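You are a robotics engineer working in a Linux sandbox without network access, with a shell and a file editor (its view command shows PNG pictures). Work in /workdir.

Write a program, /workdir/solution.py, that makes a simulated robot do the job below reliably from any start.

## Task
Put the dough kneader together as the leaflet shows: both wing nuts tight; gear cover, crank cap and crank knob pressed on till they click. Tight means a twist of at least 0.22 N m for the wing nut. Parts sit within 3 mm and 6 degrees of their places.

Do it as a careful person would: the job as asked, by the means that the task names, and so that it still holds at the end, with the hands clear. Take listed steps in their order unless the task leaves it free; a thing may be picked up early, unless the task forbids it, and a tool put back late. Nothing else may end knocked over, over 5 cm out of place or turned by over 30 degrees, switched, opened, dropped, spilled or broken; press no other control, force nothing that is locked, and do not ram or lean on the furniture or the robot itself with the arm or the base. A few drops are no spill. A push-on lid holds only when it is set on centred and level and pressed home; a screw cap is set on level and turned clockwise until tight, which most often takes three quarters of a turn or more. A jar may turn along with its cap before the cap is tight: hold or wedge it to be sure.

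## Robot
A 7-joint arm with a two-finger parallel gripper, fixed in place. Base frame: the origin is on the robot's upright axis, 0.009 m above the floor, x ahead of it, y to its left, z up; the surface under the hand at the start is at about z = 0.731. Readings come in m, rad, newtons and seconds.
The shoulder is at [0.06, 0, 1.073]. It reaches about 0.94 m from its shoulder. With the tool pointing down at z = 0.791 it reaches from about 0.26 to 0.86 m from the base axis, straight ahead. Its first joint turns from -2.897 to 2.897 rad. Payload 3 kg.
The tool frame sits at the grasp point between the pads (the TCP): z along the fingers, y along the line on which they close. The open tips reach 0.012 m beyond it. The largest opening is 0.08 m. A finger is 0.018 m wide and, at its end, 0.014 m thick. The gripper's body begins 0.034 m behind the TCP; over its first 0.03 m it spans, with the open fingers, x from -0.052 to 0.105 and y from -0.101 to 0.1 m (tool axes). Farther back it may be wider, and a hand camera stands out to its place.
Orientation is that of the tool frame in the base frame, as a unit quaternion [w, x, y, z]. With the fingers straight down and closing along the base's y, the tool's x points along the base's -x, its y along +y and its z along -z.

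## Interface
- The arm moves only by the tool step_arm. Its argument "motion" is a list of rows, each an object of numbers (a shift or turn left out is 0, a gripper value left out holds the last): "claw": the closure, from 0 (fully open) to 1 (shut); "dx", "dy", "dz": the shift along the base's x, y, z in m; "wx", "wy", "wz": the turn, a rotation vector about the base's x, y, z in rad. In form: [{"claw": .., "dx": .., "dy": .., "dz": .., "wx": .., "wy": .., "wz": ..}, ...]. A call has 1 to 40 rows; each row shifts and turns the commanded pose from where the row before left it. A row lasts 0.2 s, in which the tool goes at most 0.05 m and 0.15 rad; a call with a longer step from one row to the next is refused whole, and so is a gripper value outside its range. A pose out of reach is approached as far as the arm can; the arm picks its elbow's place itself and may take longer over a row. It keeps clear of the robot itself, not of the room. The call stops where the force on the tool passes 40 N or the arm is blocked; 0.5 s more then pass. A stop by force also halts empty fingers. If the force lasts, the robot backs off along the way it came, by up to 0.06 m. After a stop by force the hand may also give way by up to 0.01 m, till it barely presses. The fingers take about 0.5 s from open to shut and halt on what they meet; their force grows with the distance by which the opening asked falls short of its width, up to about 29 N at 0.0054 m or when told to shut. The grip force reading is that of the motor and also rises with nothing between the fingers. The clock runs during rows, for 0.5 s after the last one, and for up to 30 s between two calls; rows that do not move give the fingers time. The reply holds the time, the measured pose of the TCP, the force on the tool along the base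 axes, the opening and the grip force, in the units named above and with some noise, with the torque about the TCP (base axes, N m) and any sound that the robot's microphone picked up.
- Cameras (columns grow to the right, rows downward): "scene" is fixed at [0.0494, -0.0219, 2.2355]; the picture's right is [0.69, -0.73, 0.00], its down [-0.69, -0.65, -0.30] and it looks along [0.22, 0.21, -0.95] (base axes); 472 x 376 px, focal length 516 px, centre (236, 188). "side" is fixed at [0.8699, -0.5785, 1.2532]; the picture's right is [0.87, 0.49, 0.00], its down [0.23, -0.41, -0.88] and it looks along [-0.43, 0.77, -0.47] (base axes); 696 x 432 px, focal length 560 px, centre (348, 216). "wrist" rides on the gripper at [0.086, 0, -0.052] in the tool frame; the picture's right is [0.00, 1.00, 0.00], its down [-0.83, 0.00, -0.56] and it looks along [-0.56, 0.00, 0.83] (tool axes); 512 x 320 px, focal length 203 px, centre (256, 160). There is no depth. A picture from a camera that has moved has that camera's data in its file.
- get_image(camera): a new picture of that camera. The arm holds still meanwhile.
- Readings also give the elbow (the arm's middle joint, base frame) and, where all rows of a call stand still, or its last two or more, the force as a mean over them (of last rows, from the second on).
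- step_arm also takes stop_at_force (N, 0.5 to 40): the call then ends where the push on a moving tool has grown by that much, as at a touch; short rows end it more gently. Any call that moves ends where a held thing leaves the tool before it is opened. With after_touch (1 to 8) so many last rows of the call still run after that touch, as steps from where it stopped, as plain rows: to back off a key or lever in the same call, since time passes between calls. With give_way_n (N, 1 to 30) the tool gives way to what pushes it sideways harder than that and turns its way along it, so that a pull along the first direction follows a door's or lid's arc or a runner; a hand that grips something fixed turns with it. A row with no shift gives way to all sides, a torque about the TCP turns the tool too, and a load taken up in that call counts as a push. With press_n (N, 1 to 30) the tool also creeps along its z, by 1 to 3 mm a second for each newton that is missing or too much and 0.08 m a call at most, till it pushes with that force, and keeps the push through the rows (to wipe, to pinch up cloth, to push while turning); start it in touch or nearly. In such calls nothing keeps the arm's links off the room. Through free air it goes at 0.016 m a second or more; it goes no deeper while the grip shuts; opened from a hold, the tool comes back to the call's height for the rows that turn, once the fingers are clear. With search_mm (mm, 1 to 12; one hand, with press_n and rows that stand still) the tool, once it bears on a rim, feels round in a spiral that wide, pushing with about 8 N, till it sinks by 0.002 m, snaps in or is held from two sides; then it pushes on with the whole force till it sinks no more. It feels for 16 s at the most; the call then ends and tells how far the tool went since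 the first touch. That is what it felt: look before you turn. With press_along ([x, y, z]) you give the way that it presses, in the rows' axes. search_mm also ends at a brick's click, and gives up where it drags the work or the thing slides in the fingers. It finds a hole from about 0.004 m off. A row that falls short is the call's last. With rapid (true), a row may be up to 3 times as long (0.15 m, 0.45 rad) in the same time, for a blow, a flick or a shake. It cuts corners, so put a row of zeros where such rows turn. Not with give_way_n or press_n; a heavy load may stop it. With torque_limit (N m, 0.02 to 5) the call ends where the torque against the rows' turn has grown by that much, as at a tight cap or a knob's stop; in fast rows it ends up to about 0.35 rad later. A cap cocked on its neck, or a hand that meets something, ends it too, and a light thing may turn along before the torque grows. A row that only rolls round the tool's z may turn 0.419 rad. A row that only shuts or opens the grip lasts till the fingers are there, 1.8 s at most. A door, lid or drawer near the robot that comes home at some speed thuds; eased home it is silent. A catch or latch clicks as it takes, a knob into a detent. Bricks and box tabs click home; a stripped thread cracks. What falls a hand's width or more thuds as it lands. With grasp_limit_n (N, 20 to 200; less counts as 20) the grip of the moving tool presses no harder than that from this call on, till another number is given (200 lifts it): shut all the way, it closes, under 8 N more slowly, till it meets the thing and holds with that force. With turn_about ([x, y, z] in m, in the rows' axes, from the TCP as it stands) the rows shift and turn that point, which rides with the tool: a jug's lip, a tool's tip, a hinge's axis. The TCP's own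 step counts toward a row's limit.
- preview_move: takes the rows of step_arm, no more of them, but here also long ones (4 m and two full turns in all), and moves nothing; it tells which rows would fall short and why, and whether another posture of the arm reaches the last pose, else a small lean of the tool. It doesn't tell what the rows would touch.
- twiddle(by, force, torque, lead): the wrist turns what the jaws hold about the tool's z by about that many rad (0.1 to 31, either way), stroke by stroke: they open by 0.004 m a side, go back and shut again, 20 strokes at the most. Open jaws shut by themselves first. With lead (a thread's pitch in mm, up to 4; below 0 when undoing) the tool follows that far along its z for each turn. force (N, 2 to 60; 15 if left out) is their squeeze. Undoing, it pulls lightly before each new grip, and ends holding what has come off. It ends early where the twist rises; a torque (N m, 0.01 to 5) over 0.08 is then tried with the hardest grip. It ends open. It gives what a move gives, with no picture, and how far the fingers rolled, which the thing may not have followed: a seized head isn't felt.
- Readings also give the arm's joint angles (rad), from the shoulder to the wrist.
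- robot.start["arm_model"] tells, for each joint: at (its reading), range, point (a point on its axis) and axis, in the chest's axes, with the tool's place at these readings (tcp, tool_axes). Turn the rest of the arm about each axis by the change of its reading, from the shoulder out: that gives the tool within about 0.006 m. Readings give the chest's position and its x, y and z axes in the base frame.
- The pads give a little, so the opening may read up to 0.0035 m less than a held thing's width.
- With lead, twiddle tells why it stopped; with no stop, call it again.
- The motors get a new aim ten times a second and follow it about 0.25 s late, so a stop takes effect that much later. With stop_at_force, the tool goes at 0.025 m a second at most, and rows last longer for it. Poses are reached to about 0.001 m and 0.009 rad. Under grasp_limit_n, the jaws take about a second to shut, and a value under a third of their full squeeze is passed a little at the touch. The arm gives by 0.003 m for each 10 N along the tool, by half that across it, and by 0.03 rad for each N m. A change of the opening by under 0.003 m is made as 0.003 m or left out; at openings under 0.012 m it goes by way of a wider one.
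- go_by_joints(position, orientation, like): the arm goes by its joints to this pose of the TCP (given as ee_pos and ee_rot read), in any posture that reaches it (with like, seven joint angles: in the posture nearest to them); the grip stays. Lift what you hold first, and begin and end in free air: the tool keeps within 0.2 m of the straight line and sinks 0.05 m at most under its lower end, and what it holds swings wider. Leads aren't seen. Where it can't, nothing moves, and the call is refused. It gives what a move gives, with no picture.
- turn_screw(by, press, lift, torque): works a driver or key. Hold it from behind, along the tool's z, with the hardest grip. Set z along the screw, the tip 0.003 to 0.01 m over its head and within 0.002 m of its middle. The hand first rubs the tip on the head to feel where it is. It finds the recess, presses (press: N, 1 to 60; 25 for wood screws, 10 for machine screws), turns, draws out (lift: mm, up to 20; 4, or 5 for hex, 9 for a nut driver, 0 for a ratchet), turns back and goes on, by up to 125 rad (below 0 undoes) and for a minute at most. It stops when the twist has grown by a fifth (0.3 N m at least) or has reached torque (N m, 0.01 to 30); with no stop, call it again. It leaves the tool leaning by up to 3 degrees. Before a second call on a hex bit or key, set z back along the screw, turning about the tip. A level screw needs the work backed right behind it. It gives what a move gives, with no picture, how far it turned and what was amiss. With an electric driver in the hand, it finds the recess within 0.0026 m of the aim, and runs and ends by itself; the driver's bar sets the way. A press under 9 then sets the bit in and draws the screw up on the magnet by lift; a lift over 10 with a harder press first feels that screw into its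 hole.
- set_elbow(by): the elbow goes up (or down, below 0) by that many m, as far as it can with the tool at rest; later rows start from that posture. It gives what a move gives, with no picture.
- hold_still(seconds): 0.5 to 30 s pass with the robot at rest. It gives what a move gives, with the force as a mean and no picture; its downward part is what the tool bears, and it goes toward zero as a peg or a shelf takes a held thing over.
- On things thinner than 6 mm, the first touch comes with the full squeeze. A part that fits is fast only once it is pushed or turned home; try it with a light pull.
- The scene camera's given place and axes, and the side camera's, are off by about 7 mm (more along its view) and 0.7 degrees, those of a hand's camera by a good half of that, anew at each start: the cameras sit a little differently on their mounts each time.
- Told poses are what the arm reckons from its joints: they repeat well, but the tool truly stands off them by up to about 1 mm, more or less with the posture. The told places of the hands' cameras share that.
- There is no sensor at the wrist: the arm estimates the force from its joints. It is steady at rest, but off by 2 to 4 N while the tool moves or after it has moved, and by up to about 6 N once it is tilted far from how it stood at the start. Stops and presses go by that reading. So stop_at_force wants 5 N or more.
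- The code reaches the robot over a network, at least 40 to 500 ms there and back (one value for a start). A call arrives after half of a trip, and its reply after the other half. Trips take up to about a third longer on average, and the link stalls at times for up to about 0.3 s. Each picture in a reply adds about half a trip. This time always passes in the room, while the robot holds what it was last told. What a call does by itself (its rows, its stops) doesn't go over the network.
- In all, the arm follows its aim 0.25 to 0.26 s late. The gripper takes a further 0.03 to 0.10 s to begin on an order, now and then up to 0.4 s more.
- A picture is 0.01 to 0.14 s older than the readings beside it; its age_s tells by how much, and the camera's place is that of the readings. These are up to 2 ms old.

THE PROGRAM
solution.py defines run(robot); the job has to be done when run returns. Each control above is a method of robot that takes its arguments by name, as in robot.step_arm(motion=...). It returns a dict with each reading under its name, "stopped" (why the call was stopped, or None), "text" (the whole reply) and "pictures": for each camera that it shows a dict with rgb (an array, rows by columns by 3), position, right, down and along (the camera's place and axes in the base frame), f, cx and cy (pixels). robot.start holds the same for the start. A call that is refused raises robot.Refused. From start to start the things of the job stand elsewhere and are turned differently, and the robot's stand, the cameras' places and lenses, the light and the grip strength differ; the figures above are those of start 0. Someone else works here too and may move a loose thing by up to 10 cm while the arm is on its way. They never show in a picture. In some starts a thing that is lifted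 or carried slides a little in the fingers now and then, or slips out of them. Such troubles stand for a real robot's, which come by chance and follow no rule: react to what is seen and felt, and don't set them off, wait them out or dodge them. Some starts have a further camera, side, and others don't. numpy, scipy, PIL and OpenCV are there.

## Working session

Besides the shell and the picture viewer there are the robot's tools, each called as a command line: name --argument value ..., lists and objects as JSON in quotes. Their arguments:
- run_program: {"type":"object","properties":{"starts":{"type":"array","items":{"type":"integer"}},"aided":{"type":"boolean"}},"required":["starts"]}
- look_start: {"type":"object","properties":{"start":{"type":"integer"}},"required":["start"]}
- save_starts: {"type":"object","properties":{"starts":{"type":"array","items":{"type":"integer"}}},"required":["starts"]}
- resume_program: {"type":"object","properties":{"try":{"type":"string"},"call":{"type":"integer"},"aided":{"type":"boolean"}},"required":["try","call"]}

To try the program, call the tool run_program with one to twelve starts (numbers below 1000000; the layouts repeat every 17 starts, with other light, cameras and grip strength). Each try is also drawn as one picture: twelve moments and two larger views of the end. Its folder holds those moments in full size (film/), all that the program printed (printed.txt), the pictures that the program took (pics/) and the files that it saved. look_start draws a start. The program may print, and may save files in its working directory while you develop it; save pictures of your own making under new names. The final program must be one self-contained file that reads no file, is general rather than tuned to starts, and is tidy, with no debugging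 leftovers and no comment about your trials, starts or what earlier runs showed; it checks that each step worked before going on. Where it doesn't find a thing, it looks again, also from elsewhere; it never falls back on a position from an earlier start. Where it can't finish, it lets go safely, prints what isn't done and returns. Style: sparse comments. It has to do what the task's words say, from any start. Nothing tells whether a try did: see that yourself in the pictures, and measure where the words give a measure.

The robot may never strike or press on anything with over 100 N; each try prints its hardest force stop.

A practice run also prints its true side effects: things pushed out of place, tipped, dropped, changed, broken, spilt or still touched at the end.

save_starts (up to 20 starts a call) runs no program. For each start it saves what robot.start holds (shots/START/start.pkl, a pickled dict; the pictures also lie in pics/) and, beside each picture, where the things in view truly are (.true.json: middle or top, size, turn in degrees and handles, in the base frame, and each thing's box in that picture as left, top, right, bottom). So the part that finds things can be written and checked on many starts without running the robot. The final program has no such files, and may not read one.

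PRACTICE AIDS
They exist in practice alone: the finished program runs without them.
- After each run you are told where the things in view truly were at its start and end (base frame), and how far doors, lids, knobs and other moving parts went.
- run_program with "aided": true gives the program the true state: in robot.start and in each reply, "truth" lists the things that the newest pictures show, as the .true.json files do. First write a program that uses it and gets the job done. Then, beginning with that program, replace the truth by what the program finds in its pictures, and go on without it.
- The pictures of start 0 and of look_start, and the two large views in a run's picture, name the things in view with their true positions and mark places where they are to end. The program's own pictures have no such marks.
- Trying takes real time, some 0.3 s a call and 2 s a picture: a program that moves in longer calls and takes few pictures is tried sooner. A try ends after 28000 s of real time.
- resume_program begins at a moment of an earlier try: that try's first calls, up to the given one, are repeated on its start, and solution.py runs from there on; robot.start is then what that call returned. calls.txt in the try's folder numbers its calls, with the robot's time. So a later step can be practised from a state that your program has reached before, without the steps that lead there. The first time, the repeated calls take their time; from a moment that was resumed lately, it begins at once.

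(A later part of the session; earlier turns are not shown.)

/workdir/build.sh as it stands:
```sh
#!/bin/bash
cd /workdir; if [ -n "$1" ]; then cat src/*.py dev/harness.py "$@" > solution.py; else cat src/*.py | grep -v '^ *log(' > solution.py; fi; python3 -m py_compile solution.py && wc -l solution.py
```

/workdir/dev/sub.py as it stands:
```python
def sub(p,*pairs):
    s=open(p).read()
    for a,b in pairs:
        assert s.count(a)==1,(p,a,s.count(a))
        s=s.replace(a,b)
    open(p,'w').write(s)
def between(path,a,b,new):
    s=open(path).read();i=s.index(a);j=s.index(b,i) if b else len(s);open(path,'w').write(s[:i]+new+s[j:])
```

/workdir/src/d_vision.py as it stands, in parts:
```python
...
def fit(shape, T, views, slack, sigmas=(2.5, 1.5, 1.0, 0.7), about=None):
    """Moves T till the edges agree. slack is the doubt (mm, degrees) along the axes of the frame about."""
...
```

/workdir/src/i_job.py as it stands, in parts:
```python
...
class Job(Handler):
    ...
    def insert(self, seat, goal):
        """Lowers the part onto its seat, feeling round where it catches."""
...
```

```bash
cd /workdir && cat src/i_job.py
```

```text
# ---------------------------------------------------------------- the job

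class Seat:
    """Where a part goes on the base (mm). It meets its mate at the height entry above that, is pushed
    from the height snug on and let go at the height loose. rub: the circle and turn that work it in."""

    def __init__(self, name, x, z, entry, mate, snug=1.5, loose=0.0, push=8, rub=(1.2, 0.25), clicks=False):
        self.name, self.mate, self.push, self.rub, self.clicks = name, mate, push, rub, clicks
        self.place, self.entry, self.snug, self.loose = vec(x, 0, z) * MM, entry * MM, snug * MM, loose * MM
        self.toll = 0

    def near(self, other):
        return other is not None and abs(other.place[0] - self.place[0]) < 0.05

    def ways(self):
        """Where the hand can't follow it down, a part is let go just inside its entry."""
        short = copy.copy(self)
        short.loose = max(self.loose, self.entry / 2, self.entry - 0.025)
        short.snug, short.push, short.clicks, short.toll = short.loose + 2 * MM, 0, False, 10
        return [self] if self.loose or self.name in ("bowl", "bridge") else [self, short]


STEPS = [
    Seat("bowl", 0, DECK, 5, "base", snug=2.6, rub=(2.5, 0)),
    Seat("shaft", 0, 30, 20, "bowl"),
    Seat("blade", 0, 34, 105.5, "shaft", snug=48, loose=46, push=0, rub=(1, 0.2)),
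    *[Seat("sleeve", x, DECK, POST_TOP - DECK, "base") for x in (-POST_X, POST_X)],
    Seat("bridge", 0, 125, POST_TOP - 125, "base", push=12, rub=(1.2, 0.008)),
    *[Seat("washer", x, BRIDGE_TOP, 9.6, "base", snug=8.2, loose=5.5, push=0) for x in (-POST_X, POST_X)],
    *[Seat("nut", x, 134.6, 8, "base", snug=9, loose=7.5, push=5) for x in (-POST_X, POST_X)],
    Seat("bush", 0, 125, 35, "shaft", snug=6.5, push=30),
    Seat("gear", 0, 141, 19, "shaft", rub=(0.8, 0.2)),
    Seat("pinion", PIN_X, BRIDGE_TOP, 21.5, "gear", rub=(0.6, 0.3)),
    Seat("cover", 0, BRIDGE_TOP, 19, "pinion", snug=4, push=30, rub=(1, 0.03), clicks=True),
    Seat("dripper", DRIPPER_X, 117.5, 15.5, "bridge", snug=2.5),
    Seat("rod", ROD_X, 68.3, 64.7, "bridge"),
    Seat("crank", PIN_X, 170, 20, "pinion", snug=2.5, rub=(0.8, 0.15)),
    # These two share a step. The knob goes first, as pressing it would lever the cap off.
    Seat("knob", PIN_X + CRANK_ARM, 178, 20, "crank", snug=6, push=30, clicks=True),
    Seat("cap", PIN_X, 183.5, 7, "crank", snug=3.8, push=30, clicks=True),
]


def spiral(k):
    return 0.45 * MM * np.sqrt(k) * heading(2.4 * k)


class Job(Handler):
    reviewed = None

    def nominal(self, seat):
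        return self.base.T @ pose(seat.place)

    def goals(self, seat):
        """The poses in which the part sits right, and how far its mate's top stands off them."""
        bridge, mate = self.part("bridge"), self.part(seat.mate)
        T = self.nominal(seat)
        if bridge and mate is not self.base:
            T = at_level(standing(apply(bridge.T, seat.place * (1, 0, 0)), yaw_of(bridge.T)), T[2, 3])
        offset, period = np.zeros(3), KINDS[seat.name].period or TURN / 24
        if mate is not None:
            turned = yaw_of(inv(T) @ mate.T)
            if seat.mate == "shaft":
                offset = (apply(mate.T, 0.13 * UP) - T[:3, 3]) * (1, 1, 0)
            elif seat.name == "knob":
                T = mate.T @ shift(CRANK_ARM * MM, 0, 8 * MM)
            elif seat.name in ("shaft", "crank", "cap"):
                T[:2, 3] = apply(mate.T, UP * dict(bowl=25, pinion=50, crank=17)[seat.mate] * MM)[:2]
            if seat.name in ("blade", "gear", "crank"):
                T = T @ spin(wrap(turned, TURN / 6))
            elif seat.name == "pinion":
                T = T @ spin(-2.2 * wrap(turned, mate.kind.period))
        period = np.pi if seat.name in HEXES else period
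        return [T @ spin(angle) for angle in np.arange(0, TURN - 0.01, period)], offset

    def review(self, seat, *things):
        """Looks closely at a seat and corrects the poses of the base, the bridge and these things."""
        top = apply(self.nominal(seat), UP * SHAPES[seat.name].bounds[1, 2])
        views = self.circle(top)
        shape = self.base.kind.shape
        T, edges = fit(shape, self.base.T, self.seeing(views, self.base), (3, 3, 1, 0, 0, 2), (4, 2.5, 1.5, 1, 0.7))
        if edges < 0.75:
            T, edges = max((T, edges), fit(shape, T, views, (20, 20, 1, 0, 0, 9), np.geomspace(16, 0.7, 10)), key=second)
        log('  review base', show(inv(self.base.T) @ T), '%.2f' % edges)
        if edges > 0.55:
            self.move(self.base, T)
        else:
            self.locate(self.base)
            views = self.circle(apply(self.nominal(seat), UP * SHAPES[seat.name].bounds[1, 2]))
        bridge = self.part("bridge")
        if bridge:
            bridge.T, _ = fit(bridge.kind.shape, bridge.T, self.seeing(views, bridge), (1, 1, 0, 0, 0, 0.5))
            log('  review bridge', show(inv(self.base.T) @ bridge.T))
        for thing in dict.fromkeys(things):
            if thing not in (None, self.base) and (thing is not bridge or seat.name == "bridge"):
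                kind = thing.kind
                self.seeing(views, thing)
                T, thing.merit = refine(kind, thing.T, views, 3)
                T = levelled(kind, T, views)
                if kind.name == seat.name or thing.merit > 0.6 and norm((T - thing.T)[:3, 3]) < 3 * MM:
                    thing.T = keyed(kind, T, views) if kind.name == "pinion" else T
                log('  review', kind.name, show(inv(self.base.T) @ thing.T), '%.2f' % thing.merit)
        self.reviewed = seat

    def handy(self, thing, points):
        goals = [(standing(self.base.T[:3, 3] + 0.2 * UP, yaw), 0) for yaw in (0, 2, 4)]
        grasp, direct = self.choose_grasp(thing, goals, points)
        return direct and grasp.hold[2, 2] > 0.98

    def gather(self):
        """Moves the parts that will be hard to take, or are not upright, while there is room for it."""
        order = [seat.name for seat in STEPS]
        to_come = [apply(self.nominal(seat), SHAPES[seat.name].cloud) for seat in STEPS]
        for thing in (thing for thing in self.things if thing.kind.name not in ("base", "bowl", *TIPPY)):
            turn = order.index(thing.kind.name)
            earlier = [other for other in self.things if other.kind.name in order[:turn]]
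            by_then = thinned(np.vstack([self.obstacles(thing, *earlier)] + to_come[:turn]))
            for _ in range(7):
                if thing.T is None or not thing.fallen and self.handy(thing, by_then):
                    break
                try:
                    if not self.held:
                        self.locate(thing)
                        if self.handy(thing, by_then):
                            break
                        self.seize(thing, [])
                    if self.held:
                        self.put_down(thinned(np.vstack([self.obstacles()] + to_come)))
                except Trouble as trouble:
                    self.recover(trouble)

    def height(self, goal):
        return (self.arm.hand @ self.hold)[2, 3] - goal[2, 3]

    def rub(self, circle, turn, rows=24):
        """Works the part about its place under a light push."""
        centre = self.arm.aim @ self.hold
        path = [pose(heading(0.9 * k) * circle * size) @ centre @ spin(turn * size * np.sin(0.4 * k)) @ inv(self.hold)
                for k, size in enumerate(np.sqrt(abs(np.sin(np.arange(rows + 1) * np.pi / rows))))]
        self.arm.follow(path + path[-1:] * 2, press_n=5, press_along=[0, 0, -1])

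    def hover(self, seat):
        """Brings the load over its seat; gives the way of seating it and the pose to aim for."""
        arm = self.arm
        for doubtful in (True, False):
            points = self.obstacles()
            ways = [((way, goal), way.toll - 2 * (seat.name == "nut") * roll_of(goal @ inv(self.hold))
                     + self.strain(points, shift(z=way.loose) @ goal @ inv(self.hold), arm.width + 0.01))
                    for way in seat.ways() for goal in self.goals(seat)[0]]
            way, goal = min(ways, key=second)[0]
            self.travel(shift(z=seat.entry + 0.025) @ goal @ inv(self.hold))
            if self.in_place(self.part("bridge") or self.base, self.track()) or not doubtful:
                return way, goal
            self.review(seat, self.part(seat.mate))

    def insert(self, seat, goal):
        """Lowers the part onto its seat, feeling round where it catches."""
        arm, offset = self.arm, self.goals(seat)[1]

        def aimed(height, miss=np.zeros(3)):
            lead = offset * ramp(height, seat.entry - 0.022, seat.entry - 0.006)
            return pose(miss + lead) @ goal @ shift(z=height) @ inv(self.hold)

        tips = np.outer((1, -1), (POST_X * MM * (seat.name == "bridge"), 0, 0))
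        arm.settle(aimed(seat.entry + 3 * MM), apply(self.hold, tips))
        self.track()
        arm.settle(aimed(seat.entry + 3 * MM), apply(self.hold, tips))
        log('  settled', show(inv(goal) @ arm.hand @ self.hold), offset * 1000)
        centre, misses, deepest = np.zeros(3), 0, seat.entry
        for _ in range(9):
            heights = [self.height(goal)]
            while heights[-1] > seat.loose - 2 * MM:
                heights.append(heights[-1] - (5 if seat.loose + 0.01 < heights[-1] < seat.entry - 0.018 else 2) * MM)
            miss = centre + spiral(misses)
            arm.follow([aimed(max(z, seat.loose - 2 * MM), miss) for z in heights + heights[-1:]], stop_at_force=7)
            log('  lower', _, show(inv(goal) @ arm.hand @ self.hold), arm.force, extra(arm)[:40])
            if self.height(goal) > seat.snug and misses % 2 == 0:
                self.rub(seat.rub[0] * MM * (1 + misses / 12), seat.rub[1])
                log('  rub', show(inv(goal) @ arm.hand @ self.hold), arm.force, extra(arm))
            elif seat.push > 20 and 0 < self.height(goal) - seat.snug < 2.5 * MM:
                arm.press(18)
                log('  firm', show(inv(goal) @ arm.hand @ self.hold), arm.force, extra(arm))
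            if self.height(goal) < seat.snug or misses % 2 == 1:
                self.track()
            if self.height(goal) < seat.snug or arm.clicked:
                return
            misses += 1
            if self.height(goal) < deepest - 3 * MM:
                centre, misses, deepest = miss, 0, self.height(goal)
            lifted = self.height(goal) + 2 * MM
            arm.follow([aimed(lifted, miss)] * 2 + [aimed(lifted, centre + spiral(misses))] * 2)
        arm.line(aimed(seat.entry + 0.02), 5 * MM)
        raise Trouble(f"the {seat.name} does not go in")

    def push_home(self, seat, goal):
        arm = self.arm
        if seat.name == "bridge":
            self.rub(seat.rub[0] * MM, seat.rub[1])
        elif seat.name in ("gear", "crank"):
            askew = wrap(yaw_of(inv(self.base.T) @ arm.hand @ self.hold), np.pi)
            arm.line(arm.aim @ self.hold @ spin(-askew) @ inv(self.hold), torque_limit=0.5)
        for force in (12, 18, 24, 30) if seat.push > 20 else [seat.push]:
            if force and not arm.clicked and (seat.clicks or force < 13 or self.height(goal) > 0.5 * MM):
                arm.press(force)
                log('  press', force, show(inv(goal) @ arm.hand @ self.hold), arm.force, extra(arm))

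    def thumb(self, thing, opening=0.0):
        """Presses on the top of a part with the fingertips; True if it clicks."""
        arm, points = self.arm, self.obstacles(thing)
        place = vec(*apply(thing.T, UP * thing.kind.shape.bounds[1, 2])[:2], thing.top[2] + 17 * MM)
        hand = min((standing(place, yaw_of(self.base.T) + k * TURN / 4) for k in range(4)),
                   key=lambda T: self.strain(points, T, opening))
        self.travel(shift(z=0.025) @ hand, opening)
        arm.clicked = False
        arm.settle(hand)
        arm.rise(-0.01, 2 * MM, stop_at_force=7)
        for force in (20, 30, 30):
            if not arm.clicked:
                arm.press(force, 10)
                log('  thumb', force, show(inv(hand) @ arm.hand), arm.force, extra(arm))
        arm.ease()
        arm.withdraw(0.04)
        return arm.clicked

    def align_crank(self):
        """Pressing turns the crank a little; the fingers close in on its knob to bring it back in line."""
        arm, knob, seat = self.arm, self.part("knob"), STEPS[-2]
        for _ in range(3):
            self.review(seat, knob)
            place = apply(self.nominal(seat), UP * 27 * MM)
            if abs(apply(inv(self.base.T), knob.middle)[1]) < 1.2 * MM:
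                return
            hand = min((standing(place, yaw_of(self.base.T) + yaw) for yaw in (0, np.pi)),
                       key=lambda T: self.strain(self.obstacles(), T, 0.06))
            self.travel(shift(z=0.03) @ hand, 0.06)
            arm.settle(hand)
            for opening in (44, 39, 34, 30.5, 26.5, 50):
                arm.jaws(opening * MM)
            arm.withdraw(0.04)

    def reseat(self):
        """After a pop, presses the clipped parts till one of them clicks."""
        for _ in range(3):
            if self.arm.popped:
                self.arm.popped = False
                if not any(self.thumb(thing) for thing in map(self.part, ("cap", "cover", "knob")) if thing):
                    print("A pop was heard, but nothing clicked when pressed again.")

    def watch_nut(self, nut, seat):
        """The height of the nut above its seat."""
        bridge, view = self.part("bridge"), self.arm.look()
        T, _ = fit(bridge.kind.shape, bridge.T, self.seeing([view], bridge), (1, 1, 0, 0, 0, 0.5))
        self.move(self.base, T @ inv(bridge.T) @ self.base.T)
        self.seeing([view], nut)
        nut.T, edges = max((fit(nut.kind.shape, shift(z=z * MM) @ nut.T @ spin(angle), [view], (0.2, 0.2, 2, 0, 0, 20))
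                            for z in (0, -1) for angle in np.arange(10) * np.pi / 10), key=second)
        log('   nut', show(inv(self.nominal(seat)) @ nut.T), '%.2f' % edges)
        if edges < 0.3:
            raise Trouble("the nut came off its post")
        return nut.T[2, 3] - self.nominal(seat)[2, 3]

    def roll(self, angle, step, **options):
        count = int(np.ceil(abs(angle) / step))
        path = [self.arm.aim @ spin(angle * min(k / count, 1)) for k in range(1, count + 2)]
        return self.arm.follow(path, **options)

    def tighten(self, seat):
        """Starts the held nut, spins it down by its wings and twists it tight."""
        arm, nut = self.arm, self.held
        self.roll(STROKE[1] + 0.1 - roll_of(arm.aim), 0.14, press_n=5)
        nut.T, nut.fitted = at_level(self.nominal(seat), (arm.hand @ self.hold)[2, 3]), True
        self.held, arm.loaded = None, False
        for _ in range(30):
            arm.follow([arm.hand] * 2, 0.05)
            self.roll(2.2 - roll_of(arm.aim), 0.4, rapid=True)
            gap = self.watch_nut(nut, seat)
            roll = STROKE[0] - (STROKE[0] - roll_of(nut.T) + 0.2) % np.pi
            hand = standing(nut.T[:3, 3] + 15 * MM * UP, bearing(nut.T[:3, 3]) + roll)
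            arm.follow(swing(arm.aim, hand, 0.005, 0.4) + [hand] * 2, rapid=True)
            arm.trust(0.6)
            angle = max(STROKE[1] - roll, -np.pi - 0.4)
            if gap > 1.2 * MM:
                arm.follow([hand] * 2, 0.019)
                self.roll(angle, 0.4, rapid=True, torque_limit=0.45)
            else:
                arm.follow([hand] * 4, 0)
                if not self.roll(angle, 0.1, torque_limit=0.4):
                    self.roll(-0.12, 0.04)
                twist = arm.torque[2]
                log('   twist', arm.torque, arm.force, extra(arm))
                arm.jaws(0.05)
                log('   open', arm.torque)
                if twist - arm.torque[2] > 0.33:
                    nut.T = standing(nut.T[:3, 3], yaw_of(arm.hand) + 0.45)
                    return arm.rise(0.03)
        arm.rise(0.03)
        raise Lost("the nut does not get tight")

    def recover(self, trouble):
        """Notes where a load was lost."""
        log('TROUBLE', trouble, extra(self.arm))
        if isinstance(trouble, Lost):
            raise trouble
        thing = self.held
        if thing and not self.arm.loaded:
            thing.T, self.held = self.arm.hand @ self.hold, None
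            thing.T, thing.merit, thing.fallen = self.grounded(thing), 0, True
            thing.leads = [(self.nominal(seat), 1) for seat in STEPS if seat.name == thing.kind.name
                           and norm((self.nominal(seat) - thing.T)[:2, 3]) < 0.015]
            self.arm.line(reachable(shift(z=0.04) @ self.arm.aim))
        self.reviewed = None

    def attempt(self, seat, thing, following):
        if not seat.near(self.reviewed):
            self.review(seat, self.part(seat.mate))
        if not self.held:
            self.fetch(thing, [(shift(z=way.loose) @ goal, way.toll)
                               for way in seat.ways() for goal in self.goals(seat)[0]])
        way, goal = self.hover(seat)
        self.arm.clicked = False
        self.insert(way, goal)
        self.push_home(way, goal)
        if seat.name == "nut":
            self.tighten(seat)
        else:
            self.let_go()
            thing.leads, thing.T, thing.fitted = [(thing.T, 1)], goal, True
        if seat.clicks and not self.arm.clicked:
            self.thumb(thing)
        self.review(seat, thing, self.part(following.mate) if seat.near(following) else None)
        if seat.name == "bush" and (thing.T - goal)[2, 3] > 1.2 * MM:
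            self.thumb(thing, 0.016)
            self.review(seat, thing, self.part(seat.mate))
        seen = self.sits_right(seat, thing)
        if not (self.arm.clicked if seat.clicks else seen or seat.name == "nut"):
            raise Trouble(f"the {seat.name} does not sit right")

    def sits_right(self, seat, thing):
        """The crank is judged at its hub, since its arm sags within the play of the pinion."""
        spot, cloud = thing.kind.middle, thing.kind.shape.cloud
        if seat.name == "crank":
            spot, cloud = np.zeros(3), cloud[norm(cloud) < 0.022]
        miss = apply(thing.T, spot) - apply(self.goals(seat)[0][0], spot)
        cant = norm(np.cross(tilt_of(inv(thing.T)), cloud - spot)).max()
        log('  PLACED', seat.name, miss * 1000, np.degrees(norm(tilt_of(thing.T))), thing.merit)
        return thing.merit > 0.5 and max(norm(miss), cant) < 3 * MM

    def mount(self, seat, following=None):
        thing = self.part(seat.name, fitted=False)
        for _ in range(8):
            try:
                return self.attempt(seat, thing, following)
            except Trouble as trouble:
                thing.fallen, thing.fitted = thing.fallen or thing.fitted, False
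                self.recover(trouble)
        raise Lost(f"the {seat.name} could not be fitted")

    def retire(self):
        """Sets down what is still held and takes the hand clear."""
        if self.held and self.arm.loaded:
            self.put_down(self.obstacles())
        self.arm.line(reachable(shift(z=0.06) @ self.arm.aim))


def run(robot):
    job, to_do = Job(robot), list(STEPS)
    try:
        job.survey()
        log(save_state(job, 'survey'))
        job.gather()
        while to_do:
            log('STEP', len(STEPS) - len(to_do), to_do[0].name, save_state(job, len(STEPS) - len(to_do) - 1))
            job.mount(*to_do[:2])
            job.reseat()
            to_do.pop(0)
        log('STEP 19 align', save_state(job, 18))
        job.align_crank()
        job.reseat()
    except (Trouble, robot.Refused) as trouble:
        print(f"Stopped: {trouble}.")
        log('FAILED\n', trouble)
    with contextlib.suppress(Trouble, robot.Refused):
        job.retire()
    print("Not fitted: " + ", ".join(seat.name for seat in to_do) if to_do else "The kneader is put together.")
    log('' if to_do else 'ALL DONE')
```

```bash
cd /workdir && python3 - <<'E'
import sys; sys.path.insert(0,'dev')
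from sub import sub
sub('src/i_job.py',("""            T, edges = max((T, edges), fit(shape, T, views, (20, 20, 1, 0, 0, 9), np.geomspace(16, 0.7, 10)), key=second)
""","""            widely = fit(shape, T, views, (20, 20, 1, 0, 0, 9), np.geomspace(16, 0.7, 10))
            T, edges = max((T, edges), widely, key=second)
"""))
E
./build.sh && python3 dev/lint.py; cat dev/stat.py; python3 dev/stat.py runs/042_start* 2>&1 | cut -c1-220 | tail -60
```

```text
2068 solution.py
unused def run
unused in _between {'self'}
never read {'_'}
undefined set()
import sys,re,glob,collections,numpy as np
np.set_printoptions(precision=1,suppress=True,linewidth=200)
D=collections.defaultdict(list);I=collections.defaultdict(list)
num=lambda s:[float(x) for x in re.findall(r'-?\d+\.?\d*(?:e-?\d+)?',s)]
for d in sys.argv[1:]:
    n=0
    for l in open(d+'/log.txt'):
        w=l.split()
        if l.startswith('STEP'): n=0
        if w[:1]==['lower']: n+=1
        if w[:1]==['PLACED']: D[w[1]].append(num(l)+[n]);n=0
        if w[:2]==['in','place']: v=num(l);I[w[2]].append((v[-1],np.hypot(*v[:2])))
for k,v in D.items():
    v=np.array(v);q=lambda a:np.percentile(a,(0,50,100))
    print(f'{k:8s} n{len(v)} xy max {np.hypot(v[:,0],v[:,1]).max():.1f} z {q(v[:,2])} tilt {q(v[:,3])[1:]} merit min {v[:,4].min():.2f} lowers {np.sort(v[:,5])[-4:].astype(int)} | inplace {np.sort([x[0] for x in I[k]])[:2].tolist()} {np.sort([x[1] for x in I[k]])[-2:]}')
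print('base',np.sort([x[0] for x in I['base']])[:4].tolist(),np.sort([x[1] for x in I['base']])[-4:])
bowl     n12 xy max 2.2 z [-0.3 -0.   1.4] tilt [0.  0.9] merit min 0.77 lowers [1 1 1 1] | inplace [1.01, 1.02] [2.5 2.6]
shaft    n12 xy max 0.9 z [-0.8 -0.2  0.5] tilt [0. 0.] merit min 0.85 lowers [1 1 1 1] | inplace [1.15, 1.17] [0.3 0.4]
blade    n12 xy max 1.8 z [-0.7  0.   1. ] tilt [0. 0.] merit min 0.82 lowers [1 1 1 1] | inplace [1.1, 1.12] [0.5 0.6]
sleeve   n24 xy max 0.8 z [-0.8 -0.7 -0.3] tilt [0. 0.] merit min 0.80 lowers [2 2 2 4] | inplace [1.1, 1.14] [0.7 1.1]
bridge   n12 xy max 1.1 z [-0.8 -0.4  0. ] tilt [0.  0.7] merit min 0.89 lowers [1 1 1 1] | inplace [0.88, 0.94] [1.2 1.2]
washer   n24 xy max 0.9 z [-1.4 -0.4 -0.1] tilt [0. 0.] merit min 0.75 lowers [1 1 1 1] | inplace [1.18, 1.18] [0.6 0.6]
nut      n24 xy max 0.8 z [-0.8  0.2  0.8] tilt [0. 0.] merit min 0.76 lowers [1 1 1 1] | inplace [0.97, 1.04] [0.8 0.8]
bush     n12 xy max 1.2 z [-1.2 -0.1  1.6] tilt [0.  4.7] merit min 0.86 lowers [1 1 1 1] | inplace [1.07, 1.11] [0.9 1. ]
gear     n12 xy max 2.2 z [-0.8  0.1  1.3] tilt [0. 0.] merit min 1.06 lowers [1 1 1 1] | inplace [1.38, 1.41] [0.5 0.5]
pinion   n12 xy max 1.2 z [0.  0.6 1.5] tilt [0. 0.] merit min 0.83 lowers [1 1 1 1] | inplace [1.22, 1.23] [0.5 0.8]
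cover    n12 xy max 0.6 z [-1.5 -0.4  0.4] tilt [0.  0.9] merit min 0.92 lowers [1 1 2 6] | inplace [1.2, 1.25] [0.8 1.1]
dripper  n12 xy max 1.3 z [-0.   0.6  1.2] tilt [0. 0.] merit min 1.00 lowers [1 1 1 1] | inplace [1.06, 1.08] [1.3 1.5]
rod      n12 xy max 1.1 z [-0.4  0.3  1. ] tilt [0.  0.8] merit min 1.19 lowers [1 1 1 1] | inplace [1.16, 1.18] [0.6 0.6]
crank    n12 xy max 1.2 z [0.  0.4 1.6] tilt [5.2 5.3] merit min 0.89 lowers [1 1 1 1] | inplace [1.1, 1.12] [0.6 0.8]
knob     n12 xy max 1.9 z [0.5 1.6 1.9] tilt [6.1 6.2] merit min 0.94 lowers [1 1 1 1] | inplace [0.62, 1.0] [1.3 1.6]
cap      n12 xy max 1.6 z [0.1 0.7 2.3] tilt [0.  4.8] merit min 0.72 lowers [1 1 1 1] | inplace [0.96, 1.03] [0.6 0.8]
base [0.0, 0.0, 0.0, 0.0] [1.  1.  1.1 1.3]
```

```bash
cd /workdir && ls runs/042_start103 && cat runs/042_start103/printed.txt | tail -5; ls start0 start0/pics
```

```text
calls.txt
film
film.png
log.txt
pics
printed.txt
solution.py
state_-1.pkl
state_0.pkl
state_1.pkl
state_10.pkl
state_11.pkl
state_12.pkl
state_13.pkl
state_14.pkl
state_15.pkl
state_16.pkl
state_17.pkl
state_18.pkl
state_2.pkl
state_3.pkl
state_4.pkl
state_5.pkl
state_6.pkl
state_7.pkl
state_8.pkl
state_9.pkl
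state_survey.pkl
texts.txt
The kneader is put together.
start0:
pics

start0/pics:
000_scene.json
000_scene.png
000_side.json
000_side.png
000_wrist.json
000_wrist.png
```

```bash
cd /workdir && for d in runs/042_start*; do echo $d; sed -n '/STEP 19/,$p' $d/log.txt | grep 'review knob' | cut -c1-160; done; sed -n '/STEP 16/,$p' runs/042_start105/log.txt | cut -c1-200
```

```text
runs/042_start103
  review knob [ 98.13   2.71 177.72] yaw 32.7 tilt [-0.2  3.7] 1.02
  review knob [ 98.25   0.33 177.73] yaw 24.3 tilt [0.6 3.5] 1.03
runs/042_start104
  review knob [ 97.55   1.86 175.91] yaw 18.7 tilt [-0.   3.6] 1.03
  review knob [ 97.58   0.63 176.1 ] yaw 24.1 tilt [0.7 3.7] 1.07
runs/042_start105
  review knob [ 97.54   3.31 176.18] yaw 4.2 tilt [0.1 3.9] 0.97
  review knob [ 97.8    0.55 176.71] yaw -6.7 tilt [1.  3.5] 0.97
runs/042_start106
  review knob [ 97.28   1.71 177.48] yaw -13.6 tilt [-0.6  3.6] 1.06
  review knob [ 97.18   0.39 177.59] yaw -13.0 tilt [0.7 3.7] 1.03
runs/042_start107
  review knob [ 98.21   3.38 177.4 ] yaw -27.3 tilt [-0.4  3.9] 1.01
  review knob [ 98.16   0.6  177.55] yaw -33.2 tilt [1.2 3.9] 1.02
runs/042_start108
  review knob [ 96.96   5.41 176.16] yaw 25.7 tilt [0.2 3.9] 1.00
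  review knob [ 97.2    0.14 176.58] yaw 12.4 tilt [1.3 3.5] 1.03
runs/042_start109
  review knob [ 97.95   4.08 176.39] yaw 21.8 tilt [-0.9  3.8] 1.01
  review knob [ 97.85   0.33 176.67] yaw 21.6 tilt [0.8 3.7] 1.02
runs/042_start110
  review knob [ 96.92   3.96 176.  ] yaw -14.0 tilt [-0.4  3.6] 0.94
  review knob [ 96.89   0.2  176.05] yaw -33.2 tilt [1.4 3.6] 0.99
runs/042_start111
  review knob [ 98.2    3.06 176.99] yaw -28.0 tilt [0.7 3.8] 1.04
  review knob [ 98.32   0.84 177.3 ] yaw -35.3 tilt [1.3 3.4] 1.05
runs/042_start112
  review knob [ 97.49   1.11 175.38] yaw -58.1 tilt [0.3 3.9] 1.04
runs/042_start113
  review knob [ 97.8    2.62 176.05] yaw 8.4 tilt [-0.7  3.7] 0.98
  review knob [ 97.9    0.15 176.32] yaw 3.0 tilt [0.8 3.8] 0.99
runs/042_start99
  review knob [ 97.09   3.3  176.24] yaw -21.0 tilt [0.2 3.6] 1.04
  review knob [ 97.19  -0.76 176.7 ] yaw -23.8 tilt [1.4 3.6] 1.04
  review knob [ 97.32   0.44 176.87] yaw -24.1 tilt [0.6 3.6] 1.06
STEP 16 crank None
  review base [ 0.7  -0.37  0.33] yaw -0.8 tilt [0. 0.] 0.87
  review bridge [  0.11  -0.61 124.51] yaw 0.4 tilt [0. 0.]
   keyed [  1.73  25.73 -10.27  13.73 -22.27] [0.59 0.59 0.59 0.56]
  review pinion [ 32.39  -0.39 133.49] yaw 177.3 tilt [0. 0.] 1.33
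  closeup crank [ 0.38 -0.2   0.02] yaw -0.2 tilt [0. 0.] 0.90
  grasp crank -1.1 [ -0.    0.  -14.5] yaw -180.0 tilt [0. 0.] cost 0.0 roll 0.39 lean 1 w 22 True
  in place crank [-0.29 -0.22 -0.06] yaw 0.0 tilt [0. 0.] 1.13
  closed 10.0 0.0211 [ 1.6  0.3 -2. ] [-0.17  0.01 -0.6 ] yaw -0.2 tilt [-0.1  0.2]
TROUBLE the part slipped out of the fingers stopped in row 9: the held thing left the tool; the commanded pose is now the measured one
  review base [ 0.04 -0.14  0.25] yaw 0.0 tilt [0. 0.] 0.86
  review bridge [ -0.11  -0.42 124.51] yaw 0.4 tilt [0. 0.]
   keyed [  0.84  24.84 -11.16  12.84 -23.16] [0.6  0.6  0.61 0.6 ]
  review pinion [ 32.18  -0.14 133.07] yaw 177.7 tilt [0. 0.] 1.33
  searched crank [('[523.28  55.35   0.05] yaw -74.4 tilt [ 0. -0.]', '1.05')]
  closeup crank [ 0.19 -0.19  0.39] yaw 0.3 tilt [0. 0.] 1.02
  rescan crank [523.14  55.11   0.44] yaw -74.1 tilt [0. 0.] 1.02 [1.02 1.02 0.43 0.48 0.7  0.69]
  grasp crank -1.2 [  0.    0.  -14.5] yaw -180.0 tilt [0. 0.] cost 0.0 roll 0.87 lean 0 w 22 True
  in place crank [-0.3  -0.24  0.03] yaw 0.1 tilt [0. 0.] 1.14
  closed 10.0 0.0211 [ 0.9 -0.3 -0.9] [-0.27  0.03  0.21] yaw 0.1 tilt [-0.3  0. ]
   track [0.36 0.28 0.23] yaw 0.2 tilt [-0.1 -1.6] [0.69 0.69 0.69 0.59 0.69 0.69] 0.0211
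   track [0.08 0.28 0.62] yaw 0.1 tilt [ 0.1 -1.2] [0.69 0.69 0.69 0.58 0.69 0.69] 0.0211
  in place bridge [-0.75 -0.15  0.11] yaw -0.1 tilt [ 0. -0.] 1.16
   track [0.13 0.27 0.44] yaw 0.1 tilt [ 0.2 -1.1] [0.7  0.7  0.69 0.59 0.7  0.7 ] 0.0211
  settled [-0.13  0.11 23.08] yaw 0.0 tilt [-0.3 -0.2] [0. 0. 0.]
  lower 0 [ 0.1   0.29 -0.12] yaw 0.0 tilt [-0.2 -0. ] [ 0.7 -1.3  0.5] 
   track [0.14 0.32 0.45] yaw 0.2 tilt [ 0.2 -1.3] [0.71 0.71 0.7  0.56 0.71 0.71] 0.0211
  press 8 [-0.32  0.32 -0.22] yaw 2.4 tilt [0.  0.2] [-0.1 -2.5  7.4] 
  review base [0.13 0.3  0.11] yaw -0.0 tilt [0. 0.] 0.88
  review bridge [ -0.03  -0.6  124.51] yaw 0.4 tilt [0. 0.]
  review crank [ 33.15  -0.01 170.19] yaw 0.7 tilt [1.2 5.1] 0.92
  PLACED crank [ 0.75 -0.63  0.19] 5.24365466746801 0.92261967993047
== state 16 call 927 pic 288 t 1818.3 cpu 107 MB 263 16:17:46
STEP 17 knob None
  review base [ 0.03 -0.12 -0.45] yaw -0.1 tilt [0. 0.] 0.90
  review bridge [ -0.47  -0.51 124.51] yaw 0.6 tilt [0. 0.]
  review crank [ 33.04   0.36 171.05] yaw 0.7 tilt [0.8 5.5] 1.03
  closeup knob [ 0.09 -0.05 -0.21] yaw 0.0 tilt [0. 0.] 1.01
  grasp knob -1.3 [  0.   0. -27.] yaw -97.5 tilt [ 0. -0.] cost 0.0 roll 1.24 lean 0 w 26 True
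   tight [-0.    0.   46.93] yaw -0.0 tilt [ 0. -0.]
  in place knob [-0.28 -0.35 -0.03] yaw -0.0 tilt [ 0. -0.] 1.02
  closed 10.0 0.0248 [ 3.   1.8 -1.9] [-0.39 -0.2   0.17] yaw -0.4 tilt [0.  0.2]
   track [-0.06  0.2  -0.64] yaw -0.0 tilt [-0.1  0.7] [0.74 0.74 0.74 0.3  0.74 0.74] 0.0248
   track [-0.2   0.34 -0.54] yaw 0.0 tilt [0.1 0.3] [0.92 0.92 0.93 0.26 0.92 0.92] 0.0248
  in place bridge [-0.18  0.85  0.09] yaw 0.4 tilt [0. 0.] 1.00
   track [-0.23  0.33 -0.49] yaw -0.0 tilt [0.1 0.2] [0.91 0.91 0.91 0.3  0.91 0.91] 0.0248
  settled [ 0.23 -0.1  23.4 ] yaw -0.3 tilt [-0.1 -0.1] [0. 0. 0.]
  lower 0 [ 0.47 -0.02 -0.19] yaw 0.1 tilt [ 0.1 -0.1] [1.2 0.2 1.8] 
   track [-0.2   0.33 -0.53] yaw 0.0 tilt [-0.   0.3] [0.89 0.89 0.89 0.35 0.89 0.89] 0.0248
  press 12 [ 0.74  1.66 -1.53] yaw 0.2 tilt [ 0.5 -0. ] [ 0.  -1.3 12.1] 
  press 18 [ 0.74  2.01 -2.03] yaw 0.2 tilt [0.6 0. ] [ 0.6 -0.6 17.2] 
   SOUND 964 heard: snap
  press 24 [ 1.31  2.55 -3.17] yaw 0.3 tilt [0.7 0.4] [ 0.6 -1.4 23.8] heard: snap
  review base [-0.1  -0.11 -0.23] yaw 0.0 tilt [0. 0.] 0.90
  review bridge [ -0.42  -0.71 124.51] yaw 0.7 tilt [0. 0.]
  review knob [ 97.83   2.19 174.16] yaw -2.7 tilt [1.3 6. ] 1.00
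  PLACED knob [1.03 0.25 1.23] 6.112795800290574 0.9955589814583854
== state 17 call 973 pic 302 t 1905.9 cpu 109 MB 263 16:19:34
STEP 18 cap None
  review base [-0.15  0.11  0.59] yaw 0.1 tilt [0. 0.] 0.88
  review bridge [  0.02  -0.46 124.51] yaw 0.5 tilt [0. 0.]
  review crank [ 33.17  -0.99 170.65] yaw 2.5 tilt [1.4 6.2] 1.03
  closeup cap [ 0.12 -0.19 -0.37] yaw -6.7 tilt [ 0. -0.] 1.04
  grasp cap 2.7 [ -0.81  -0.   -14.23] yaw -92.8 tilt [0. 8.] cost 2.4 roll 1.07 lean 8 w 18 True
  in place cap [-0.18 -0.43 -0.12] yaw 0.0 tilt [ 0. -0.] 1.15
  closed 8.3 0.0172 [ 1.7  1.3 -3.2] [-0.12  0.03  0.23] yaw 0.1 tilt [-0.3 -0. ]
   track [ 0.14  0.22 -0.59] yaw 0.0 tilt [0.1 0.4] [0.76 0.76 0.76 0.29 0.76 0.76] 0.0172
   track [ 0.15  0.22 -0.58] yaw 0.0 tilt [0.1 0.9] [0.71 0.71 0.71 0.31 0.71 0.71] 0.0172
  in place bridge [ 0.   -0.93  0.05] yaw 0.1 tilt [ 0. -0.] 1.05
   track [ 0.09  0.28 -0.55] yaw 0.0 tilt [0.1 0.1] [0.63 0.63 0.63 0.36 0.63 0.63] 0.0172
  settled [0.17 0.   9.67] yaw 0.1 tilt [0.2 0.1] [0. 0. 0.]
  lower 0 [0.44 0.5  1.18] yaw 0.1 tilt [ 0.4 -0.1] [0.8 1.8 3.9] 
   track [ 0.06  0.2  -0.64] yaw -0.0 tilt [0.  0.7] [0.66 0.66 0.66 0.46 0.66 0.66] 0.0172
   SOUND 1001 heard: snap
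  press 12 [0.73 1.14 0.28] yaw 0.2 tilt [-0.2 -0.1] [-1.1  1.3 12. ] heard: snap
  review base [-0.04  0.   -0.07] yaw 0.1 tilt [0. 0.] 0.88
  review bridge [  0.02  -0.59 124.51] yaw 0.4 tilt [0. 0.]
  review cap [ 34.8   -0.65 183.66] yaw 64.1 tilt [0. 0.] 0.72
  PLACED cap [0.43 0.66 0.16] 5.730055197847079e-08 0.7217019977869749
== state 18 call 1009 pic 316 t 1986.8 cpu 125 MB 263 16:20:58
STEP 19 align None
  review base [ 0.35 -0.1  -0.62] yaw -0.2 tilt [0. 0.] 0.91
  review bridge [ -0.45  -0.51 124.51] yaw 0.8 tilt [0. 0.]
  review knob [ 97.54   3.31 176.18] yaw 4.2 tilt [0.1 3.9] 0.97
  review base [-0.3   0.05 -0.26] yaw 0.0 tilt [0. 0.] 0.90
  review bridge [ -0.36  -0.65 124.51] yaw 0.7 tilt [0. 0.]
  review knob [ 97.8    0.55 176.71] yaw -6.7 tilt [1.  3.5] 0.97
ALL DONE
```

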